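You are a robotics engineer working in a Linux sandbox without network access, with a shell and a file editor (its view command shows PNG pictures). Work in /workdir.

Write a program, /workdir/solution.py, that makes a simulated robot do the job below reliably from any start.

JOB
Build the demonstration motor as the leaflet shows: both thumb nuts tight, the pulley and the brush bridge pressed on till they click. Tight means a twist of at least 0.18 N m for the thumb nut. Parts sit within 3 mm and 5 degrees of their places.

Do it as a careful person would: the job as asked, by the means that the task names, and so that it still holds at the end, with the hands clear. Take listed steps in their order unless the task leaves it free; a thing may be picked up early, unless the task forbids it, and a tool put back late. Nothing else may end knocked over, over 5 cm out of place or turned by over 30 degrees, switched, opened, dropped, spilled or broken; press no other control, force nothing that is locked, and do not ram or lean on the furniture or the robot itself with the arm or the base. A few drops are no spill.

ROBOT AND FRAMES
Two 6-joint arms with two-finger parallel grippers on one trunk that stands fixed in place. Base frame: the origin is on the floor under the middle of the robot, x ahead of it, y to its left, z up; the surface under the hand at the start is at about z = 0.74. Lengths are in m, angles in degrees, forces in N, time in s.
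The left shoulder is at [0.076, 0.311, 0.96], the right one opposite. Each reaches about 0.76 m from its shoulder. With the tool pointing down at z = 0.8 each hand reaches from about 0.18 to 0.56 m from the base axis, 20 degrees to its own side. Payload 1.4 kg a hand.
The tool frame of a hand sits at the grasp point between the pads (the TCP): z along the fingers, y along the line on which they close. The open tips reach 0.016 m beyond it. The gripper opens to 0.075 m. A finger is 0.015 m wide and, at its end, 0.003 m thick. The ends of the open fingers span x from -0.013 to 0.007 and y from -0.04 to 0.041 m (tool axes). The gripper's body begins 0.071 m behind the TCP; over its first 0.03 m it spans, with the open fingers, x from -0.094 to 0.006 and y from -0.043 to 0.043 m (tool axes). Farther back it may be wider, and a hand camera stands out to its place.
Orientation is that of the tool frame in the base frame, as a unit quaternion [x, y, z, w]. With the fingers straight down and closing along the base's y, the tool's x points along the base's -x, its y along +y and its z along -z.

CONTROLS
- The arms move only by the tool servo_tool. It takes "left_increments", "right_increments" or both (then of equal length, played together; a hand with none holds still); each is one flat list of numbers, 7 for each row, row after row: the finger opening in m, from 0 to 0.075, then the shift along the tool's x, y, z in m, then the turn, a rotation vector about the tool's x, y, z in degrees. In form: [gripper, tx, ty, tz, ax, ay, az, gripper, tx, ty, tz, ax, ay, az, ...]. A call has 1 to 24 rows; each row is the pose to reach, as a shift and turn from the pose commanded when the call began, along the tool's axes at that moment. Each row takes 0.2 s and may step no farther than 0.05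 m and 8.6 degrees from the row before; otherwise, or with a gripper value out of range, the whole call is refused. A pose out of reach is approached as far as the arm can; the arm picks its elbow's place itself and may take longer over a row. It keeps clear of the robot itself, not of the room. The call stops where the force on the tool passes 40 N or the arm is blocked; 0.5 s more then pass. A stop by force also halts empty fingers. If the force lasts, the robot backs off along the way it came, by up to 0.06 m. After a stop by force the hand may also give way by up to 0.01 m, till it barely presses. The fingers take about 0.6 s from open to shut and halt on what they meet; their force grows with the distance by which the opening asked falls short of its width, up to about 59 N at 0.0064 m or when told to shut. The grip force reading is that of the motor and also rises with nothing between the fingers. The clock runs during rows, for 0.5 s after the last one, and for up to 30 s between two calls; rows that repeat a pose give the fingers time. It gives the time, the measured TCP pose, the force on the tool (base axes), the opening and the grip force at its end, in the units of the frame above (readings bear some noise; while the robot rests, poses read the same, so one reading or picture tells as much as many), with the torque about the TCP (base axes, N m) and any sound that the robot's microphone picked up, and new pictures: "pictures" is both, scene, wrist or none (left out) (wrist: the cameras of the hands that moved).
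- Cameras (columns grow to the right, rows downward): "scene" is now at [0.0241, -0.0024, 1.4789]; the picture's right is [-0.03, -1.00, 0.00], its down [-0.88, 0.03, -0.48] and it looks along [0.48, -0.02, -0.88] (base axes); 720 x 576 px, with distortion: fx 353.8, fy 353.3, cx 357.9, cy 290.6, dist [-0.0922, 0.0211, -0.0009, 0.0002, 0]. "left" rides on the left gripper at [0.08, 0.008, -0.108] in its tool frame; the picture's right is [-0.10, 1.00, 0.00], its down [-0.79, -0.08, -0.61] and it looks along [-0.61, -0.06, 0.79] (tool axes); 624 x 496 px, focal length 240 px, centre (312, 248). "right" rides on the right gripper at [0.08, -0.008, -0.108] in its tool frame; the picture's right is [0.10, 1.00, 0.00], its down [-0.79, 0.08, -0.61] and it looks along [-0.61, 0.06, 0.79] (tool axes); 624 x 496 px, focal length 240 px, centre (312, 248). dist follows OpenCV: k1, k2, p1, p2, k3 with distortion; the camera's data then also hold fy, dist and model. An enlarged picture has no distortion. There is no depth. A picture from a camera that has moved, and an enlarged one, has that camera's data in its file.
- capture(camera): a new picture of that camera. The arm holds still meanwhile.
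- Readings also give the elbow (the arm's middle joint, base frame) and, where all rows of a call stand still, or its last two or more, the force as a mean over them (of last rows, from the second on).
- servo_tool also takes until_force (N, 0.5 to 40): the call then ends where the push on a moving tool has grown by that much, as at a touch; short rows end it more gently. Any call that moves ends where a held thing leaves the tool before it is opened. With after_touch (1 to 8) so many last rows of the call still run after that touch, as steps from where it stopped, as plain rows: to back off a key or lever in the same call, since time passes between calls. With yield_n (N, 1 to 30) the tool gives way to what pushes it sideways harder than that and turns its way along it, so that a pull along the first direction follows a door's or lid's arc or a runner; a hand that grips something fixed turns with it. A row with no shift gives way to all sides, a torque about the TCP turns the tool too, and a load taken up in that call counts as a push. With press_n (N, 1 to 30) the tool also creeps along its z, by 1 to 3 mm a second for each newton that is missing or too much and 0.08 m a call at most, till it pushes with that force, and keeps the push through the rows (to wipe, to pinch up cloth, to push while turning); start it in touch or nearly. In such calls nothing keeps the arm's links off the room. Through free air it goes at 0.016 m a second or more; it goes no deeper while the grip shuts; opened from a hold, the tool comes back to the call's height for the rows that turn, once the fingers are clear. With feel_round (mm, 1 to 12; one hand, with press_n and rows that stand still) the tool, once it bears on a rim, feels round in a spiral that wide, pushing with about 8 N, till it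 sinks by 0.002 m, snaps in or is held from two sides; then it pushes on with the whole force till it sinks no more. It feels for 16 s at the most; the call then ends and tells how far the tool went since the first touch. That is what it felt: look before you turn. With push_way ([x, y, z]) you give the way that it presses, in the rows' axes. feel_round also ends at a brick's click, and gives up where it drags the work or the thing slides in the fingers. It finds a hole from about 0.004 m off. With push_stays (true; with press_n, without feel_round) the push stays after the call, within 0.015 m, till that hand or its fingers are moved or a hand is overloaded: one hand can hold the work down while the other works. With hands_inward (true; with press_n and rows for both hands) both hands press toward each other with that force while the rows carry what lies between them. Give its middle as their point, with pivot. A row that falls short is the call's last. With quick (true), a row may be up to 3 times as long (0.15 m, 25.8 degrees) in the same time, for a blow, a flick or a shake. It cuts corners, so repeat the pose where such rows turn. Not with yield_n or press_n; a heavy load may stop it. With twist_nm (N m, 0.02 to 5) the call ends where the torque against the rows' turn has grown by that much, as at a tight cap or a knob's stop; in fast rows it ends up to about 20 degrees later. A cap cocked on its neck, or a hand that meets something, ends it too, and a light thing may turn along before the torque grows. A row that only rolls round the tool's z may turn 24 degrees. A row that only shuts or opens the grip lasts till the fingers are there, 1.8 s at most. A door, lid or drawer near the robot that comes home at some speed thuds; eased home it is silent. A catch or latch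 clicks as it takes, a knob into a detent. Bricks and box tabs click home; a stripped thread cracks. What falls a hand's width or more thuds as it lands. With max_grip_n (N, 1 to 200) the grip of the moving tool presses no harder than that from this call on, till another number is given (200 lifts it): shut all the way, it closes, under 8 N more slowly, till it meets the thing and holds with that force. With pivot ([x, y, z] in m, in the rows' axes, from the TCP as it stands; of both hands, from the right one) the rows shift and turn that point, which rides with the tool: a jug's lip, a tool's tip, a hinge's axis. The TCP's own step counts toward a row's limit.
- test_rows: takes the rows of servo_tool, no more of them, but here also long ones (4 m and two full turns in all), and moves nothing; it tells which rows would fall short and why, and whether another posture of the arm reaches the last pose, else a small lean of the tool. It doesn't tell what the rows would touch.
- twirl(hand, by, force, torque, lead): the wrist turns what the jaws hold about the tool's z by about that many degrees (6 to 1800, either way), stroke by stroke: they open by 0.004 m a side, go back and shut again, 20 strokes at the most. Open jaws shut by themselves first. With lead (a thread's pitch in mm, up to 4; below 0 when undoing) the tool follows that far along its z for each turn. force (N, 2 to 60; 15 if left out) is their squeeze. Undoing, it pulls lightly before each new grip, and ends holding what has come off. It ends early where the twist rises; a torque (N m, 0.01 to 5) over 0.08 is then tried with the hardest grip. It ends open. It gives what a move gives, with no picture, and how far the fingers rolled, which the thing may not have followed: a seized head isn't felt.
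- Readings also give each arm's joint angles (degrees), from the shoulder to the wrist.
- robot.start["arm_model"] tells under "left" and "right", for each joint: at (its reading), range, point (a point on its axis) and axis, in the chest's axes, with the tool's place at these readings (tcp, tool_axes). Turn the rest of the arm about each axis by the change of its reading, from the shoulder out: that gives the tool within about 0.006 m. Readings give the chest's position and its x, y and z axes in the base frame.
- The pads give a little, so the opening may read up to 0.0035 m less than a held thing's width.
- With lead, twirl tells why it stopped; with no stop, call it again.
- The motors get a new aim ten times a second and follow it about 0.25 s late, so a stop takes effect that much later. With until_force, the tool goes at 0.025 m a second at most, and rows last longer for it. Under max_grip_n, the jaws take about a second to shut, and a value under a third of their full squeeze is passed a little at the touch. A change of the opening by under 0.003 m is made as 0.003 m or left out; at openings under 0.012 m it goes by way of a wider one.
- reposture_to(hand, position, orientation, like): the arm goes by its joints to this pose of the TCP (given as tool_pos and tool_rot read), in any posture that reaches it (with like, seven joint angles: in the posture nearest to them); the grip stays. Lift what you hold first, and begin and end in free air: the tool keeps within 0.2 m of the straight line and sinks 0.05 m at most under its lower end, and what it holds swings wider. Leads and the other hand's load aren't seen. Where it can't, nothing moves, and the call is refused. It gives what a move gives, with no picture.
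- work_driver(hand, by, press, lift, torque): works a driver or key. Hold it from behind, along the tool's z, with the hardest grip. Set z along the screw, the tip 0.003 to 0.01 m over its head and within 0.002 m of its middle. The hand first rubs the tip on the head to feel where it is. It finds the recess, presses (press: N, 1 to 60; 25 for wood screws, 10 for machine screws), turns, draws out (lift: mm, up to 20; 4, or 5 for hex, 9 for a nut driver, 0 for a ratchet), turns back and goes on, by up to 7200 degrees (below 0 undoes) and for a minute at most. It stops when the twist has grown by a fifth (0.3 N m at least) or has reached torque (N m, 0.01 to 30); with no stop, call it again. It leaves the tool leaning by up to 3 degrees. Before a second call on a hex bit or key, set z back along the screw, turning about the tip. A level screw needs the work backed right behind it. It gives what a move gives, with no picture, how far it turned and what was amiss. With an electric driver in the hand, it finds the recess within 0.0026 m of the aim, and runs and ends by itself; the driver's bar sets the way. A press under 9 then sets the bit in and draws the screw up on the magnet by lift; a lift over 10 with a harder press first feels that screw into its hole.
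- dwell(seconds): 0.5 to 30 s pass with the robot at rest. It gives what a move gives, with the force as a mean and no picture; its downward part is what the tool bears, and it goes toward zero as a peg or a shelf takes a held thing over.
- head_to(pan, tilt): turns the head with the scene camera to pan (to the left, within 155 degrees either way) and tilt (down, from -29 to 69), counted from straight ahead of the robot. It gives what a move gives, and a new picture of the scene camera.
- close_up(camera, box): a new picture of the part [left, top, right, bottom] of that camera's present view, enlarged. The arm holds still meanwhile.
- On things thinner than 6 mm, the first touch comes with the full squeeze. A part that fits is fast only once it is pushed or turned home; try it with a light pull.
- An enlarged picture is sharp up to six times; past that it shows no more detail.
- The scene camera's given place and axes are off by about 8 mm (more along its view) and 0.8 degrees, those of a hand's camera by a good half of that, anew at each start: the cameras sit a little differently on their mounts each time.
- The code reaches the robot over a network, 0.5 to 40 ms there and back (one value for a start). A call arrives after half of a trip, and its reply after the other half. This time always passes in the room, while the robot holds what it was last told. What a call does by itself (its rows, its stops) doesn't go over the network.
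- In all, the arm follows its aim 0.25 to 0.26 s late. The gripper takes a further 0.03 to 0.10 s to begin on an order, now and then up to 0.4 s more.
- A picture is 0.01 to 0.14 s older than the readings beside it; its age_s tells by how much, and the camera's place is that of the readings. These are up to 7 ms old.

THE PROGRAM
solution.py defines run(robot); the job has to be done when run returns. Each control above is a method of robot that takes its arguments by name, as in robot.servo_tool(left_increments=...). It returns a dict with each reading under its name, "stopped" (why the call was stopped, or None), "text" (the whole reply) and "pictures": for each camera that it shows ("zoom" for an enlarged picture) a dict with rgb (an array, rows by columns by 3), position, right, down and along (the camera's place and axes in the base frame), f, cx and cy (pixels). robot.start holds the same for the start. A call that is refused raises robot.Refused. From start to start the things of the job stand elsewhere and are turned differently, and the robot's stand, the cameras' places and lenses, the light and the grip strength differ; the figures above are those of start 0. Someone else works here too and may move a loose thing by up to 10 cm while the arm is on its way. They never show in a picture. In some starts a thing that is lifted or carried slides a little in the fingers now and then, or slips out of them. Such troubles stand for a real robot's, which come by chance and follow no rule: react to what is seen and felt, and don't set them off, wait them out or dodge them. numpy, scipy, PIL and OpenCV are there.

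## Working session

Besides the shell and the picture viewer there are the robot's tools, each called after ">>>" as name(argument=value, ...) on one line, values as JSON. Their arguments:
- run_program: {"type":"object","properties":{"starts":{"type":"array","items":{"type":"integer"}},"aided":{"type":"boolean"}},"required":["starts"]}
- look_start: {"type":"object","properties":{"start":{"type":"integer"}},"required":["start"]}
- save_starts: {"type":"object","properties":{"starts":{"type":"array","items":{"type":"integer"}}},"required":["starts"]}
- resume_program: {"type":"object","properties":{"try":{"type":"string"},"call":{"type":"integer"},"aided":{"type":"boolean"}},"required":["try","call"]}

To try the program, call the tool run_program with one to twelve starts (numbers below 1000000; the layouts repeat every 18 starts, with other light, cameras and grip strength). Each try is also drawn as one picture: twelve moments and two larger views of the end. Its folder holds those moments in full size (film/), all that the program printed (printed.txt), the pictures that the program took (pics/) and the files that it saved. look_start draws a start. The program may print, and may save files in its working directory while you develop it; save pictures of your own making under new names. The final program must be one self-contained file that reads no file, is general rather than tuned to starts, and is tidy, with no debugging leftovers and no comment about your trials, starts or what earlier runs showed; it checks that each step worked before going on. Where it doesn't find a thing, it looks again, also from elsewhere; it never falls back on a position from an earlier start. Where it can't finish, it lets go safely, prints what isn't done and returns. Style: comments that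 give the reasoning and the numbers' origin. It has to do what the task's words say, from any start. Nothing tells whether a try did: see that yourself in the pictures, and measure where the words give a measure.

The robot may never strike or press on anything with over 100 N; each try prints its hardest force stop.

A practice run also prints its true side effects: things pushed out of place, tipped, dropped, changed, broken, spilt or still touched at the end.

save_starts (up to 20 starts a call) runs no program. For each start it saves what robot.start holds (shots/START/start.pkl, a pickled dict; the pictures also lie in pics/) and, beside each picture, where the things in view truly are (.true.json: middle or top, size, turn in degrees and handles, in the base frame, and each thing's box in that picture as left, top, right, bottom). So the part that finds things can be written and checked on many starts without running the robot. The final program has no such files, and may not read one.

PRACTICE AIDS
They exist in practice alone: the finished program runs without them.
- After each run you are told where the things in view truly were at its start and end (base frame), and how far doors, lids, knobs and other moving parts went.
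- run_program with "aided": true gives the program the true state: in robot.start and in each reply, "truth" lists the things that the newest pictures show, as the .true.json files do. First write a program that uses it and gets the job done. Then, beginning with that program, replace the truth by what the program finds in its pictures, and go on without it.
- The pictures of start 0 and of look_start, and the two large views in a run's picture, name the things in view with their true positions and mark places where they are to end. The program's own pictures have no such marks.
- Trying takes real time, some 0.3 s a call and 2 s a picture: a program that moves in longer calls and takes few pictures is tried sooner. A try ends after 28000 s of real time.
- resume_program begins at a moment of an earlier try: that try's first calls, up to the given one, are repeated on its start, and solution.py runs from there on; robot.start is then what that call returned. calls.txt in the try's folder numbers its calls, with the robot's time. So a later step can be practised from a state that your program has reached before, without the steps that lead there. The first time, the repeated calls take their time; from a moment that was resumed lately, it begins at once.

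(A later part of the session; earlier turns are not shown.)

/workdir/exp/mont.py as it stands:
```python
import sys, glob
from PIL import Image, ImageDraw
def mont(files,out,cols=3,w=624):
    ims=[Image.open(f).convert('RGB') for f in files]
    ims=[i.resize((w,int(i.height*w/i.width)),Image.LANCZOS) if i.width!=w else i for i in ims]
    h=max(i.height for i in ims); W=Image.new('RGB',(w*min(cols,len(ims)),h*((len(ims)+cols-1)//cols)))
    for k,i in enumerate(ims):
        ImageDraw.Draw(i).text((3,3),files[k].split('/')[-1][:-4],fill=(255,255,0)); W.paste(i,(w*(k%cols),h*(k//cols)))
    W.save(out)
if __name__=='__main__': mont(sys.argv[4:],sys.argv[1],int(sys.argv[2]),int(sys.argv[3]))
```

```bash
cd /workdir; ./lg 015_start4 'CHECKPOINT 4' 150 | grep -v '_base\|_held'; echo ======; ./lg 015_start5 'CHECKPOINT 2' 130 | grep -v '_base\|_held\|feed'
```

```text
CHECKPOINT 4 call 266 sim 355 wall 560 cpu 19
PLAN thumb nut at the commutator end 1.0 [('l', 0, 26, (0.1), (0.0))] cpu 0.2
n050_sight nut 0.83 [-2.1 0.3 -0.1] [-2.6 -1.2 -0.7]
pick left nut lean 0 w 24.4/25.6 [ 0.7 0.3 0.9 -0.1 -0.1 0.2]
lift [ 0.4 -0.2 -1.1] [ 0.12 0.67 0.99 -0.9 0.14 0.21]
lined [-0.5 0.5 12.7 0.2 -0.1 -0. ]
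 feed 0 [-0.6 -0.2 7. -0.1 0.1 -0. ] [ 1.8 -1.5 0.3]
 feed 0 [-1. -1.1 4.7 -0.2 0.2 0.1] [0.7 0.1 3.6]
CHECKPOINT nut_5 call 290 sim 382 wall 603 cpu 20
 feed 1 [-1.1 -1.1 4.5 -0.2 0.2 0.1] [0.6 0.1 4.7]
 feed 2 [-0.8 -0.8 4.6 -0.1 0.2 0. ] [ 2.2 -0.7 5.2]
 feed 3 [-0.7 -0.6 4.6 -0.1 0.2 0. ] [0.3 2.8 4.9]
 SAYS 296 twirl ['fingers rolled: 360.0', 'strokes: 3']
 twirl [ -2.3 -10.1 0. 0.7 1.5 -178.5] [-41. 49. 66. 66. 93. 71.] 0.0389 None
 SAYS 298 twirl ['fingers rolled: 4.0', 'strokes: 1', 'stopped: the grip shut on nothing']
 twirl [ -1.7 -15.4 -7.4 -1.2 -2.6 -75. ] [-34. 58. 52. 72. 90. -25.] 0.0533 the grip shut on nothing
n059_seated nut 0.67 [ 0.2 -0.4 5.9 0.2 -1. -5.2]
CHECKPOINT 5 call 303 sim 499 wall 809 cpu 21
PLAN thumb nut at the pulley end 1.2 [('l', 0, 26, (0.3), (0.1))] cpu 0.1
n060_sight nut 0.17 [-33.3 -55.4 -14.8] [-15.8 2.9 2.6]
TROUBLE the nut is not where it was
 SAYS 308 servo_tool ['stopped in row 6 (left hand): the held thing left the tool; the commanded pose is now the measured one']
STOPPED left stopped in row 6 (left hand): the held thing left the tool; the commanded pose is now the measured one
TROUBLE the left arm was stopped: stopped in row 6 (left hand): the held thing left the tool; the commanded pose is now the measured one
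base 0.06 [ 6.2 -5.1 0. 0. -0. 3.4]
base 0.58 [-1.1 -0.3 -0.4 0. 0.3 0.1]
spot nut 0.88
GOAL [ 260. 196. 758. -0. -0. -160.] [ 340. 30. 758. -0. -0. -120.] ease -16 -> 21 []
base 0.62 [ 0.6 -2.3 -0.1 -0. 0. -1.3]
base 0.66 [ 1.3 0.1 0.1 0.2 0.2 -0.1]
GOAL [ 277. 143. 758. -0. -0. -150.] [ 340. 30. 758. -0. -0. -120.] ease -29 -> 21 []
 SAYS 386 servo_tool ['stops so far: 1', 'stopped in row 5 (left hand): the arm was blocked; the commanded pose is now the measured one']
STOPPED left stopped in row 5 (left hand): the arm was blocked; the commanded pose is now the measured one
TROUBLE the left arm was stopped: stopped in row 5 (left hand): the arm was blocked; the commanded pose is now the measured one
RESYNC left [ 1.7 -1.4 2.2 -0.9 1.5 0.1] [ 0.5 -0.1 -0.9]
base 0.64 [0.5 2.8 0. 0. 0.1 0.7]
base 0.64 [-5.3 -2.1 0. 0. 0.1 2.9]
GOAL [ 277. 139. 758. -0. -0. -149.] [ 340. 30. 758. -0. -0. -119.] ease -30 -> 21 []
 SAYS 416 servo_tool ['stops so far: 2', 'stopped in row 5 (left hand): the arm was blocked; the commanded pose is now the measured one']
STOPPED left stopped in row 5 (left hand): the arm was blocked; the commanded pose is now the measured one
TROUBLE the left arm was stopped: stopped in row 5 (left hand): the arm was blocked; the commanded pose is now the measured one
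RESYNC left [ 1.5 -1.4 2. -0.8 1.3 -0.1] [ 1.1 -0.3 -1.1]
base 0.66 [2.4 2.4 0.1 0.2 0.2 1. ]
base 0.66 [-0.2 -0.4 0.1 0.1 0. -0.6]
GOAL [ 276. 136. 758. -0. -0. -148.] [ 325. 30. 758. -0. -0. -118.] ease -31 -> 23 []
base 0.62 [ 2.1 -4.1 0.2 0.1 0. -2. ]
base 0.62 [-13. -3.7 0.2 0.1 0. -2.8]
GOAL [ 271. 127. 758. -0. -0. -146.] [ 325. 30. 758. -0. -0. -116.] ease -33 -> 22 []
base 0.62 [ 1.4 -3.9 0.2 0.2 0.1 -1.9]
base 0.62 [-0.6 -0.1 0.2 0.2 0.1 -0.2]
GOAL [ 269. 122. 758. -0. -0. -144.] [ 310. 45. 758. -0. -0. -104.] ease -1 -> 22 []
HALTED
======
CHECKPOINT 2 call 207 sim 279 wall 420 cpu 22
PLAN bar at the commutator end 1.3 [('l', 0, 52, (0.0), (0.0))] cpu 0.2
n034_sight bar 0.90 [ 0.8 2.6 -0.4] [-8.7 -0.9 -3.5]
pick left bar lean 0 w 51.1/52.0 [-0.3 -0.2 -3.5 -0. 0.1 -0. ]
lift [-0.2 0.7 -1.1] [ 0.15 0.75 0.82 -0.58 0.19 0.2 ]
lined [ 0.1 0.7 24.6 -0.1 0.2 0.3]
BACK OFF
lined [ 0. -0.2 24.5 0.1 0.1 0.1]
BACK OFF
lined [ 0. 0.8 24.7 0.2 -0.2 -0.2]
BACK OFF
lined [ 0.2 -0.3 25.4 0. -0.2 -0.2]
 home [ 0.1 -0.1 0.5 -0.3 -0.2 0. ] [-0.9 1.6 1.9]
n059_seated bar 0.87 [-0.3 -0.5 0.5 0.1 0.5 0.5]
CHECKPOINT 3 call 328 sim 443 wall 722 cpu 26
PLAN bar at the pulley end 1.4 [('l', 0, 52, (0.2), (0.0))] cpu 0.1
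n060_sight bar 0.85 [3.3 2.3 0.7] [-9.2 -2.6 -2.9]
TROUBLE the fingers met something beside the bar
RESYNC left [16.4 4.2 -7.5 5.2 12.9 6.1] [-0.3 -0.2 -0.8]
base 0.89 [-0.6 2.6 -0.3 0. 0. 0.2]
gone red magnet 0.83
spot red magnet 0.94
PLAN bar at the pulley end 1.7 [('l', 0, 52, (0.2), (0.0))] cpu 0.1
RESYNC left [-0.4 0.3 -1.9 1.5 -0.2 2.2] [ 1. -0.7 1.5]
n061_sight bar 0.30 [-34.4 -82.9 34.3] [ 7.6 -22.2 12. ]
TROUBLE the bar is not where it was
RESYNC left [-0.9 2.3 -1.6 0.6 -0.2 0.9] [-0.7 0.8 -0.8]
base 0.89 [ 0. 0. -0.3 0.1 0. 0. ]
spot bar 0.90
PLAN bar at the pulley end 1.3 [('l', 0, 52, (0.0), (0.0))] cpu 0.0
n062_sight bar 0.88 [ 2.1 0.3 -1. ] [-11.7 -3.2 -0.7]
pick left bar lean 0 w 51.3/52.0 [ 1.6 0.1 -0.8 -0. 0.2 -0.3]
lift [ 0.3 0.9 -1.2] [ 0.04 0.32 0.6 -0.07 0.01 0.09]
lined [-0.3 -0.1 25.2 0.3 0.2 0. ]
```

```bash
cd /workdir; ./lg 015_start5 'CHECKPOINT 4' 130 | grep -v '_base\|_held'; echo =====; ./lg 015_start9 'CHECKPOINT 4' 130 | grep -v '_base\|_held'; echo ====;  ./lg 015_start12 . 40
```

```text
CHECKPOINT 4 call 412 sim 553 wall 903 cpu 32
PLAN thumb nut at the commutator end 1.0 [('l', 0, 26, (0.0), (0.0))] cpu 0.1
n076_sight nut 0.85 [-0.2 1.2 0. ] [-5.8 -0.9 -1.7]
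pick left nut lean 0 w 24.1/25.6 [-0.8 -0.5 -0.7 -0.2 -0.4 0.1]
lift [ 0.2 1.1 -1.4] [-0.09 -0.09 0.91 -0.1 0.25 -0.06]
lined [-0.1 0.8 11.5 0.1 0.2 0.1]
 feed 0 [-1.3 -0.6 6.4 -0. 0.2 -0.2] [-1. -0.2 0.2]
CHECKPOINT nut_5 call 436 sim 583 wall 938 cpu 35
 feed 1 [ 0.2 0. 5.2 -0. 0. -0.2] [-2.2 -1.1 5.1]
 feed 2 [-0.6 -0.2 4.9 -0. 0. -0.3] [-1. -0.8 2.5]
 feed 3 [ 0.1 0.3 5.1 0.1 0. -0.4] [-2.7 0.1 3.1]
 SAYS 442 twirl ['fingers rolled: 360.0', 'strokes: 3']
 twirl [ 2.1 1.5 2.4 -0.5 1.8 1.7] [-58. 26. 102. 49. 91. 45.] 0.0378 None
 SAYS 444 twirl ['fingers rolled: 950.0', 'strokes: 6']
 twirl [ 3.5 2. -2.2 -1.1 1.7 -44.8] [-60. 20. 112. 45. 91. 89.] 0.0378 None
 SAYS 446 twirl ['fingers rolled: 900.0', 'strokes: 6']
 twirl [ 3.6 3.1 -2.3 -1.1 2. -41.2] [-60. 21. 111. 45. 91. 86.] 0.0378 None
n085_seated nut 0.74 [-0.4 0.3 -0.3 0.4 1.2 3.2]
CHECKPOINT 5 call 451 sim 758 wall 1312 cpu 36
PLAN thumb nut at the pulley end 2.5 [('l', 0, 26, (1.4), (0.0))] cpu 0.1
RESYNC left [-0.1 1.7 -4.5 -5.4 0.2 0.6] [-2.1 -1.5 -0.4]
n086_sight nut 0.77 [-0.6 1.4 -1.2] [-6.8 5.7 -2.6]
TROUBLE the fingers met something beside the nut
RESYNC left [ -0.6 24.4 -21. 4.9 9.5 25.8] [1.5 0.4 0.4]
base 0.89 [-3. 2.8 -0.3 0. -0. 0. ]
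gone nut 0.47
spot nut 0.81
PLAN thumb nut at the pulley end 1.7 [('l', 0, 26, (0.6), (0.0))] cpu 0.1
RESYNC left [-0. -1.6 4. -2.1 -0.1 -0.3] [-2.2 -0.6 0.5]
n087_sight nut 0.51 [ 3.6 2.2 -1.1] [-7.9 7. -1.5]
TROUBLE the nut is not where it was
base 0.89 [ 0. 0.1 -0.3 0. -0. 0. ]
spot nut 0.80
PLAN thumb nut at the pulley end 1.8 [('l', 0, 26, (0.8), (0.0))] cpu 0.1
n088_sight nut 0.49 [-19.7 -4.6 0.2] [-7.8 8.3 0.6]
TROUBLE the nut is not where it was
base 0.90 [ 0. -0. -0.3 0. -0. 0. ]
spot nut 0.79
PLAN thumb nut at the pulley end 1.8 [('l', 0, 26, (0.7), (0.0))] cpu 0.1
n089_sight nut 0.52 [-13.5 4.7 -6.4] [-9. 9. 0.7]
TROUBLE the nut is not where it was
base 0.89 [-0. 0. -0.3 0. -0. -0. ]
spot nut 0.81
PLAN thumb nut at the pulley end 1.7 [('l', 0, 26, (0.6), (0.0))] cpu 0.1
n090_sight nut 0.50 [-14.2 -9.6 5.2] [-6.8 8.3 0.1]
TROUBLE the nut is not where it was
base 0.90 [ 0. 0. -0.3 0. -0. 0. ]
spot nut 0.81
PLAN thumb nut at the pulley end 1.7 [('l', 0, 26, (0.7), (0.0))] cpu 0.1
n091_sight nut 0.54 [-14.5 4.5 -6.6] [-8.5 6.9 -0.4]
TROUBLE the nut is not where it was
base 0.90 [ 0. -0. -0.3 0. -0. -0. ]
gone red magnet 0.83
spot red magnet 0.94
spot nut 0.82
PLAN thumb nut at the pulley end 1.7 [('l', 0, 26, (0.6), (0.0))] cpu 0.1
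n092_sight nut 0.48 [-10.8 -6.5 3.2] [-7.2 6.9 -1. ]
TROUBLE the nut is not where it was
GAVE UP the nut is not where it was
=====
CHECKPOINT 4 call 363 sim 493 wall 752 cpu 20
PLAN thumb nut at the commutator end 1.0 [('l', 0, 26, (0.0), (0.0))] cpu 0.1
n062_sight nut 0.81 [-0.2 -0.7 -0. ] [-1. 4.6 -1.3]
pick left nut lean 0 w 24.8/25.6 [ 0.1 -0.8 0.5 0.1 0.2 -0.1]
lift [ 0.1 0.5 -0.3] [ 0.01 1.43 0.01 -0.09 0.13 0.23]
lined [ 0.2 -0.6 12.4 0. 0. -0. ]
 feed 0 [-0.3 1.3 7.6 0.3 -0. 0.1] [ 0.3 -0.7 -0.5]
 feed 1 [ 0.5 0.6 5.8 0.1 -0.1 -0.2] [0.5 1.2 5.8]
CHECKPOINT nut_5 call 385 sim 521 wall 791 cpu 21
 feed 1 [ 0.6 0.6 5.7 0.1 -0.1 -0.2] [0. 0.4 5.2]
 feed 2 [ 0.4 0.7 5.6 0. -0.1 -0. ] [0.3 1.6 2.9]
 feed 3 [0.6 0.3 5.7 0. 0. 0.1] [1.6 0.8 4.8]
 SAYS 391 twirl ['fingers rolled: 360.0', 'strokes: 5']
 twirl [-1.4 1.9 -9. -1.1 -0.4 1.5] [-38. 32. 98. 54. 92. -26.] 0.0594 None
 SAYS 393 twirl ['fingers rolled: 42.0', 'strokes: 2', 'stopped: the twist at the wrist rose to the torque asked for']
 twirl [-1.4 -1.5 -9.7 -0.7 1.3 -2.3] [-39. 33. 97. 55. 90. -24.] 0.0591 the twist at the wrist rose to the torque asked for
n071_seated nut 0.72 [ 0.4 1.1 4.2 1.3 -0.3 7.6]
CHECKPOINT 5 call 398 sim 606 wall 903 cpu 22
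PLAN thumb nut at the pulley end 1.3 [('l', 0, 26, (0.0), (0.3))] cpu 0.1
n072_sight nut 0.83 [-0.3 0.4 -0. ] [-2.2 3.8 -0.4]
pick left nut lean 0 w 24.6/25.6 [-0.9 0. -0.3 0.1 -0. -0.1]
lift [ 1.2 0.2 -1.2] [-0.23 1.33 0.42 -0.26 0.31 0.13]
lined [-0.1 0.1 13.5 -0. 0. -0.2]
 feed 0 [-0.3 0.2 5.8 -0.3 0.3 -0. ] [ 0.4 -1.5 0.5]
CHECKPOINT nut_6 call 418 sim 634 wall 945 cpu 24
 feed 1 [ 0.3 -1.3 5.2 -0. 0.1 -0.1] [ 0.9 -1. 1.6]
 feed 2 [ 0.3 -1.2 5.1 0.1 0. 0.2] [ 1.1 -0.6 1. ]
 feed 3 [ 0.2 -0.7 4.7 0.2 -0.1 -0.1] [0.4 1.1 1. ]
 SAYS 424 twirl ['fingers rolled: 338.0', 'strokes: 5', 'stopped: the twist at the wrist rose to the torque asked for']
 twirl [ 0.6 3.2 -14. 2.4 -3.2 134.3] [-53. 59. 50. 74. 90. -25.] 0.0745 the twist at the wrist rose to the torque asked for
n081_seated nut 0.71 [-2.8 0.9 6.4 1. -1. -0. ]
CHECKPOINT 6 call 429 sim 713 wall 1077 cpu 25
ASIDE blue magnet 4.7 1
n082_sight blue magnet 0.97 [-1. 2.3 -0.6] [-4.5 -1.5 -1.1]
pick right blue magnet lean -135 w 49.7/50.0 [-1.7 -0.5 1.4 0.2 0.1 0.2]
lift [-0.1 0.5 -4.6] [ 0.24 2.17 0.9 -0.03 0.58 -0.46]
down [ 1. -0.2 7.5 1.4 -0.3 -0.6]
GOAL [287. -8. 758. 0. 0. -88.] [287. -8. 758. 0. 0. -88.] ease 14 -> 14 []
TROUBLE no grip brings the pulley to its place
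RESYNC right [ 0.6 -0.6 1.5 -1.1 0.5 0.1] [-0.3 0.5 -1.4]
base 0.92 [-1.6 2.1 -0.7 0. 0. -0.1]
GOAL [289. -6. 758. 0. 0. -88.] [289. -6. 758. 0. 0. -88.] ease 14 -> 14 []
TROUBLE no grip brings the pulley to its place
base 0.92 [ 0. -0. -0.7 0. 0. -0. ]
GOAL [289. -6. 758. 0. 0. -89.] [289. -6. 758. 0. 0. -89.] ease 14 -> 14 []
TROUBLE no grip brings the pulley to its place
base 0.92 [-0. -0. -0.7 0. 0. -0. ]
GOAL [289. -6. 758. 0. 0. -89.] [289. -6. 758. 0. 0. -89.] ease 14 -> 14 []
TROUBLE no grip brings the pulley to its place
base 0.92 [ 0. 0. -0.7 0. 0. -0. ]
gone blue magnet 0.51
spot blue magnet 0.94
GOAL [289. -6. 758. 0. 0. -89.] [289. -6. 758. 0. 0. -89.] ease 14 -> 14 []
TROUBLE no grip brings the pulley to its place
base 0.92 [-0. -0. -0.7 0. 0. 0. ]
GOAL [289. -6. 758. 0. 0. -89.] [289. -6. 758. 0. 0. -89.] ease 14 -> 14 []
TROUBLE no grip brings the pulley to its place
base 0.92 [-0. -0. -0.7 0. 0. 0. ]
GOAL [289. -6. 758. 0. 0. -89.] [289. -6. 758. 0. 0. -89.] ease 14 -> 14 []
TROUBLE no grip brings the pulley to its place
GAVE UP no grip brings the pulley to its place
====
CHECKPOINT cal call 46 sim 75 wall 117 cpu 12
GOAL [ 512. 15. 758. -0. -0. -159.] [ 385. 0. 758. -0. 0. -129.] ease -90 -> 15 []
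n001_base 0.84 616 [-0.1 -0.6 -0.6 -0.3 -0.2 0.1]
base 0.92 [-2.6 4. -0.2 -0. -0.1 -0.9]
GOAL [ 399. 1. 758. -0. -0. -132.] [ 399. 1. 758. -0. -0. -132.] ease 13 -> 13 []
CHECKPOINT base call 70 sim 110 wall 161 cpu 13
PLAN post at the commutator end 6.7 [('l', -120, 52, (0.2), (0.2)), ('l', -75, 52, (0.1), (0.1)), ('l', -60, 52, (0.7), (0.8)), ('l', 0, 52, (0.0), (0.0))] cpu 0.2
n002_sight post 0.43 [ 2.4 2. 89.6] [-7.7 5.5 2.7]
TROUBLE the post is not where it was
base 0.92 [ 0. 0.1 -0.2 -0. -0.1 -0. ]
spot post 0.92
PLAN post at the commutator end 6.7 [('l', -120, 52, (0.2), (0.2)), ('l', -75, 52, (0.1), (0.1)), ('l', -60, 52, (0.7), (0.8)), ('l', 0, 52, (0.0), (0.0))] cpu 0.2
n003_sight post 0.45 [ 2.4 1.8 89.2] [-7.3 5.2 2.3]
TROUBLE the post is not where it was
base 0.93 [ 0. -0. -0.2 -0. -0.1 -0. ]
spot post 0.91
PLAN post at the commutator end 6.7 [('l', -120, 52, (0.2), (0.2)), ('l', -75, 52, (0.1), (0.1)), ('l', -60, 52, (0.7), (0.8)), ('l', 0, 52, (0.0), (0.0))] cpu 0.2
RESYNC left [ 0.1 -1.1 1.7 -0.8 -0.1 -0.2] [-2.3 0.2 -0.2]
n004_sight post 0.45 [ 2.6 2.2 89.4] [-7.4 6.5 2.7]
TROUBLE the post is not where it was
base 0.93 [ 0. -0. -0.2 -0. -0.1 -0. ]
spot post 0.92
PLAN post at the commutator end 6.7 [('l', -120, 52, (0.2), (0.2)), ('l', -75, 52, (0.1), (0.1)), ('l', -60, 52, (0.7), (0.8)), ('l', 0, 52, (0.0), (0.0))] cpu 0.3
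RESYNC left [ 0.1 1. -1.8 0.9 0.1 0. ] [-3. -0.2 1.3]
n005_sight post 0.40 [ 0. 2.1 -90.8] [-7.6 0.8 2.7]
TROUBLE the post is not where it was
base 0.92 [ 0. 0. -0.2 -0. -0.1 0. ]
spot post 0.92
PLAN post at the commutator end 6.7 [('l', -120, 52, (0.2), (0.2)), ('l', -75, 52, (0.1), (0.1)), ('l', -60, 52, (0.7), (0.8)), ('l', 0, 52, (0.0), (0.0))] cpu 0.3
n006_sight post 0.50 [ 2.5 2.2 89.4] [-6.8 4.7 1.7]
TROUBLE the post is not where it was
base 0.92 [-0. -0. -0.2 -0. -0.1 -0. ]
spot post 0.93
PLAN post at the commutator end 6.7 [('l', -120, 52, (0.2), (0.2)), ('l', -75, 52, (0.1), (0.1)), ('l', -60, 52, (0.7), (0.8)), ('l', 0, 52, (0.0), (0.0))] cpu 0.3
n007_sight post 0.51 [ 2.4 2.1 89.4] [-6.5 4.5 1.4]
TROUBLE the post is not where it was
base 0.93 [-0. 0. -0.2 -0. -0.1 0. ]
spot post 0.92
PLAN post at the commutator end 6.7 [('l', -120, 52, (0.2), (0.2)), ('l', -75, 52, (0.1), (0.1)), ('l', -60, 52, (0.7), (0.8)), ('l', 0, 52, (0.0), (0.0))] cpu 0.3
n008_sight post 0.47 [ -1.1 2.4 -90.8] [-6.9 5. 2. ]
```

```bash
cd /workdir; python3 exp/mont.py /tmp/m.png 4 420 runs/015_start13/twirl5_?.png runs/015_start13/n072_seated.jpg runs/015_start13/twirl6_?.png runs/015_start13/n084_seated.jpg runs/015_start4/twirl5_?.png runs/015_start4/n059_seated.jpg runs/015_start4/n060_sight.jpg
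```

```text
(no output)
```

View /tmp/m.png

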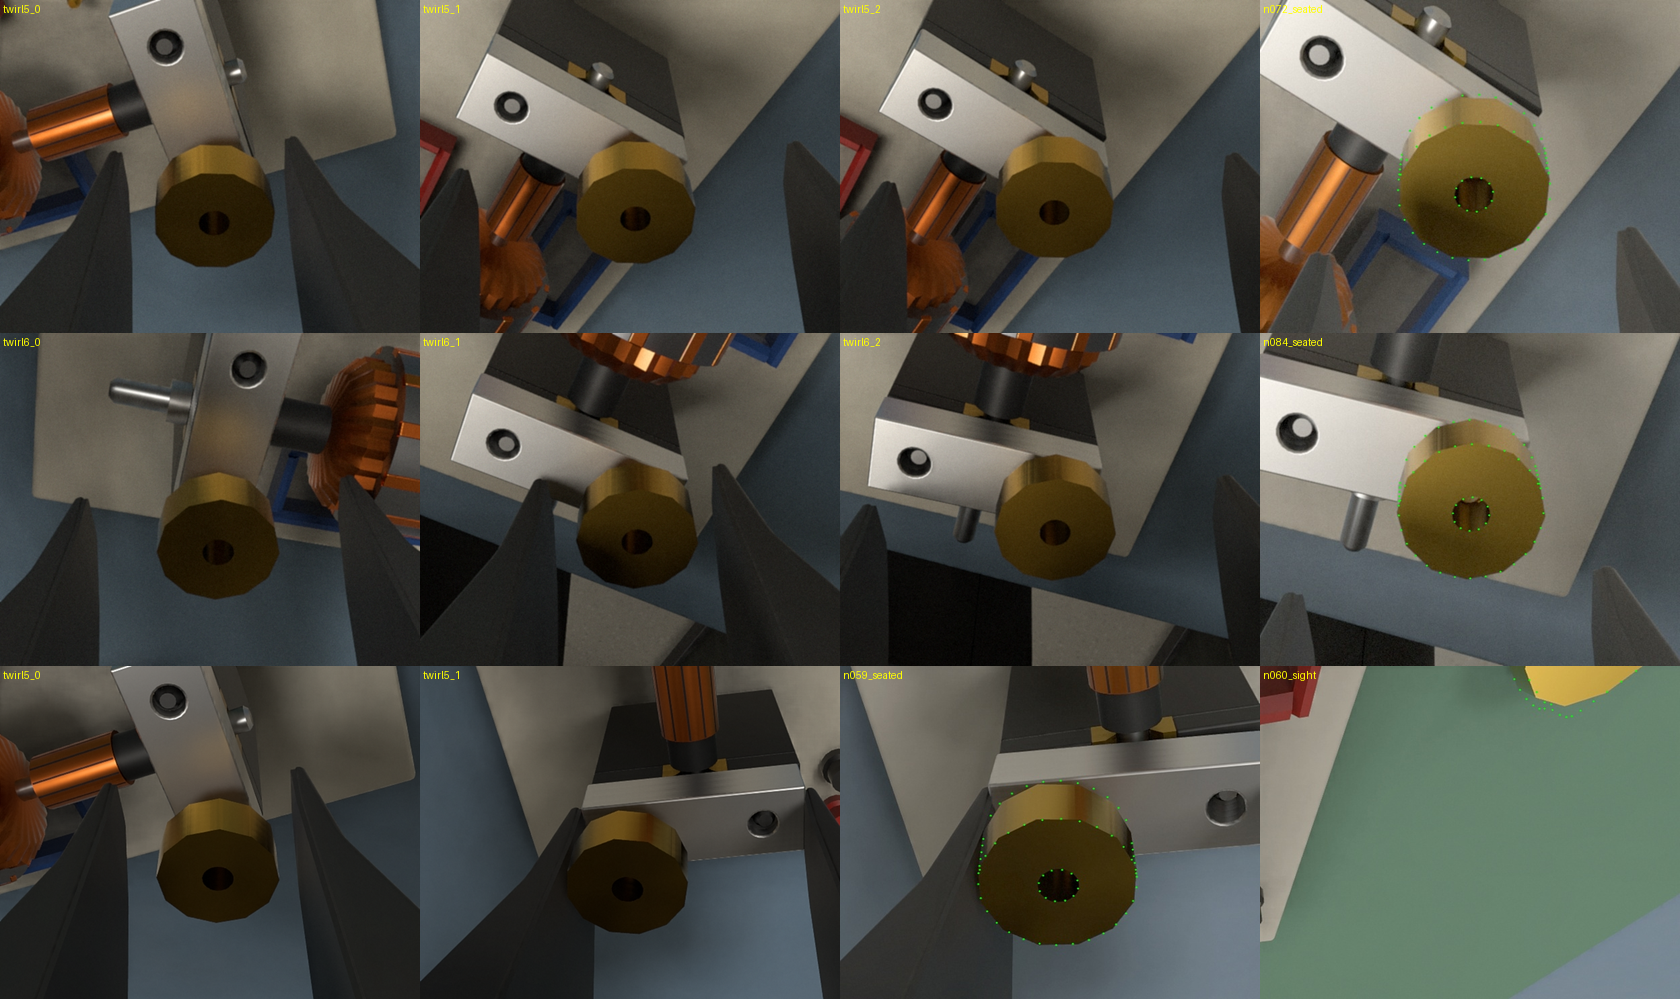

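```bash
cd /workdir; sed -n '412,448p' runs/015_start13/calls.txt | cut -c1-150; cat runs/015_start13/printed.txt | tail -20 | cut -c1-250; python3 exp/mont.py /tmp/m.png 4 420 runs/015_start5/n060_sight.jpg runs/015_start5/n061_sight.jpg runs/015_start5/n086_sight.jpg runs/015_start5/n087_sight.jpg runs/015_start12/n002_sight.jpg runs/015_start12/n006_sight.jpg runs/015_start13/n086_sight.jpg runs/015_start13/n08[78]_held.jpg runs/015_start0/n112_held.jpg runs/015_start0/n121_held.jpg runs/015_start0/n127_held.jpg
```

```text
412 861.8 s servo_tool
413 867.0 s servo_tool
414 867.0 s close_up
415 870.6 s servo_tool
416 873.2 s servo_tool
417 873.2 s close_up
418 875.2 s servo_tool
419 876.4 s servo_tool
420 877.5 s servo_tool
421 878.6 s servo_tool
422 879.5 s servo_tool
423 881.2 s servo_tool
424 881.2 s close_up
425 887.4 s servo_tool
426 889.4 s servo_tool
427 890.1 s servo_tool
428 890.1 s close_up
429 892.5 s servo_tool
430 898.5 s servo_tool
431 901.3 s servo_tool
432 902.4 s servo_tool
433 902.4 s close_up
434 904.5 s servo_tool
435 905.6 s servo_tool
436 906.7 s servo_tool
437 907.6 s servo_tool
438 909.4 s servo_tool
439 910.9 s servo_tool
440 916.3 s servo_tool
441 917.6 s servo_tool
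442 917.6 s close_up
443 917.6 s close_up
444 918.0 s close_up
445 918.5 s close_up
446 922.8 s servo_tool
447 923.7 s servo_tool
448 925.6 s servo_tool
Trying again: the pulley doesn't lie in the fingers as it should
Trying again: the right arm was stopped: stopped in row 19 (right hand): the arm was blocked; the commanded pose is now the measured one
Trying again: the right arm was stopped: stopped in row 18 (right hand): the arm was blocked; the commanded pose is now the measured one
Trying again: the right arm was stopped: stopped in row 19 (right hand): the arm was blocked; the commanded pose is now the measured one
Trying again: the right arm was stopped: stopped in row 18 (right hand): the arm was blocked; the commanded pose is now the measured one
Trying again: the right arm was stopped: stopped in row 18 (right hand): the arm was blocked; the commanded pose is now the measured one
Trying again: the right arm was stopped: stopped in row 18 (right hand): the arm was blocked; the commanded pose is now the measured one
gave up the right arm was stopped: stopped in row 18 (right hand): the arm was blocked; the commanded pose is now the measured one
```

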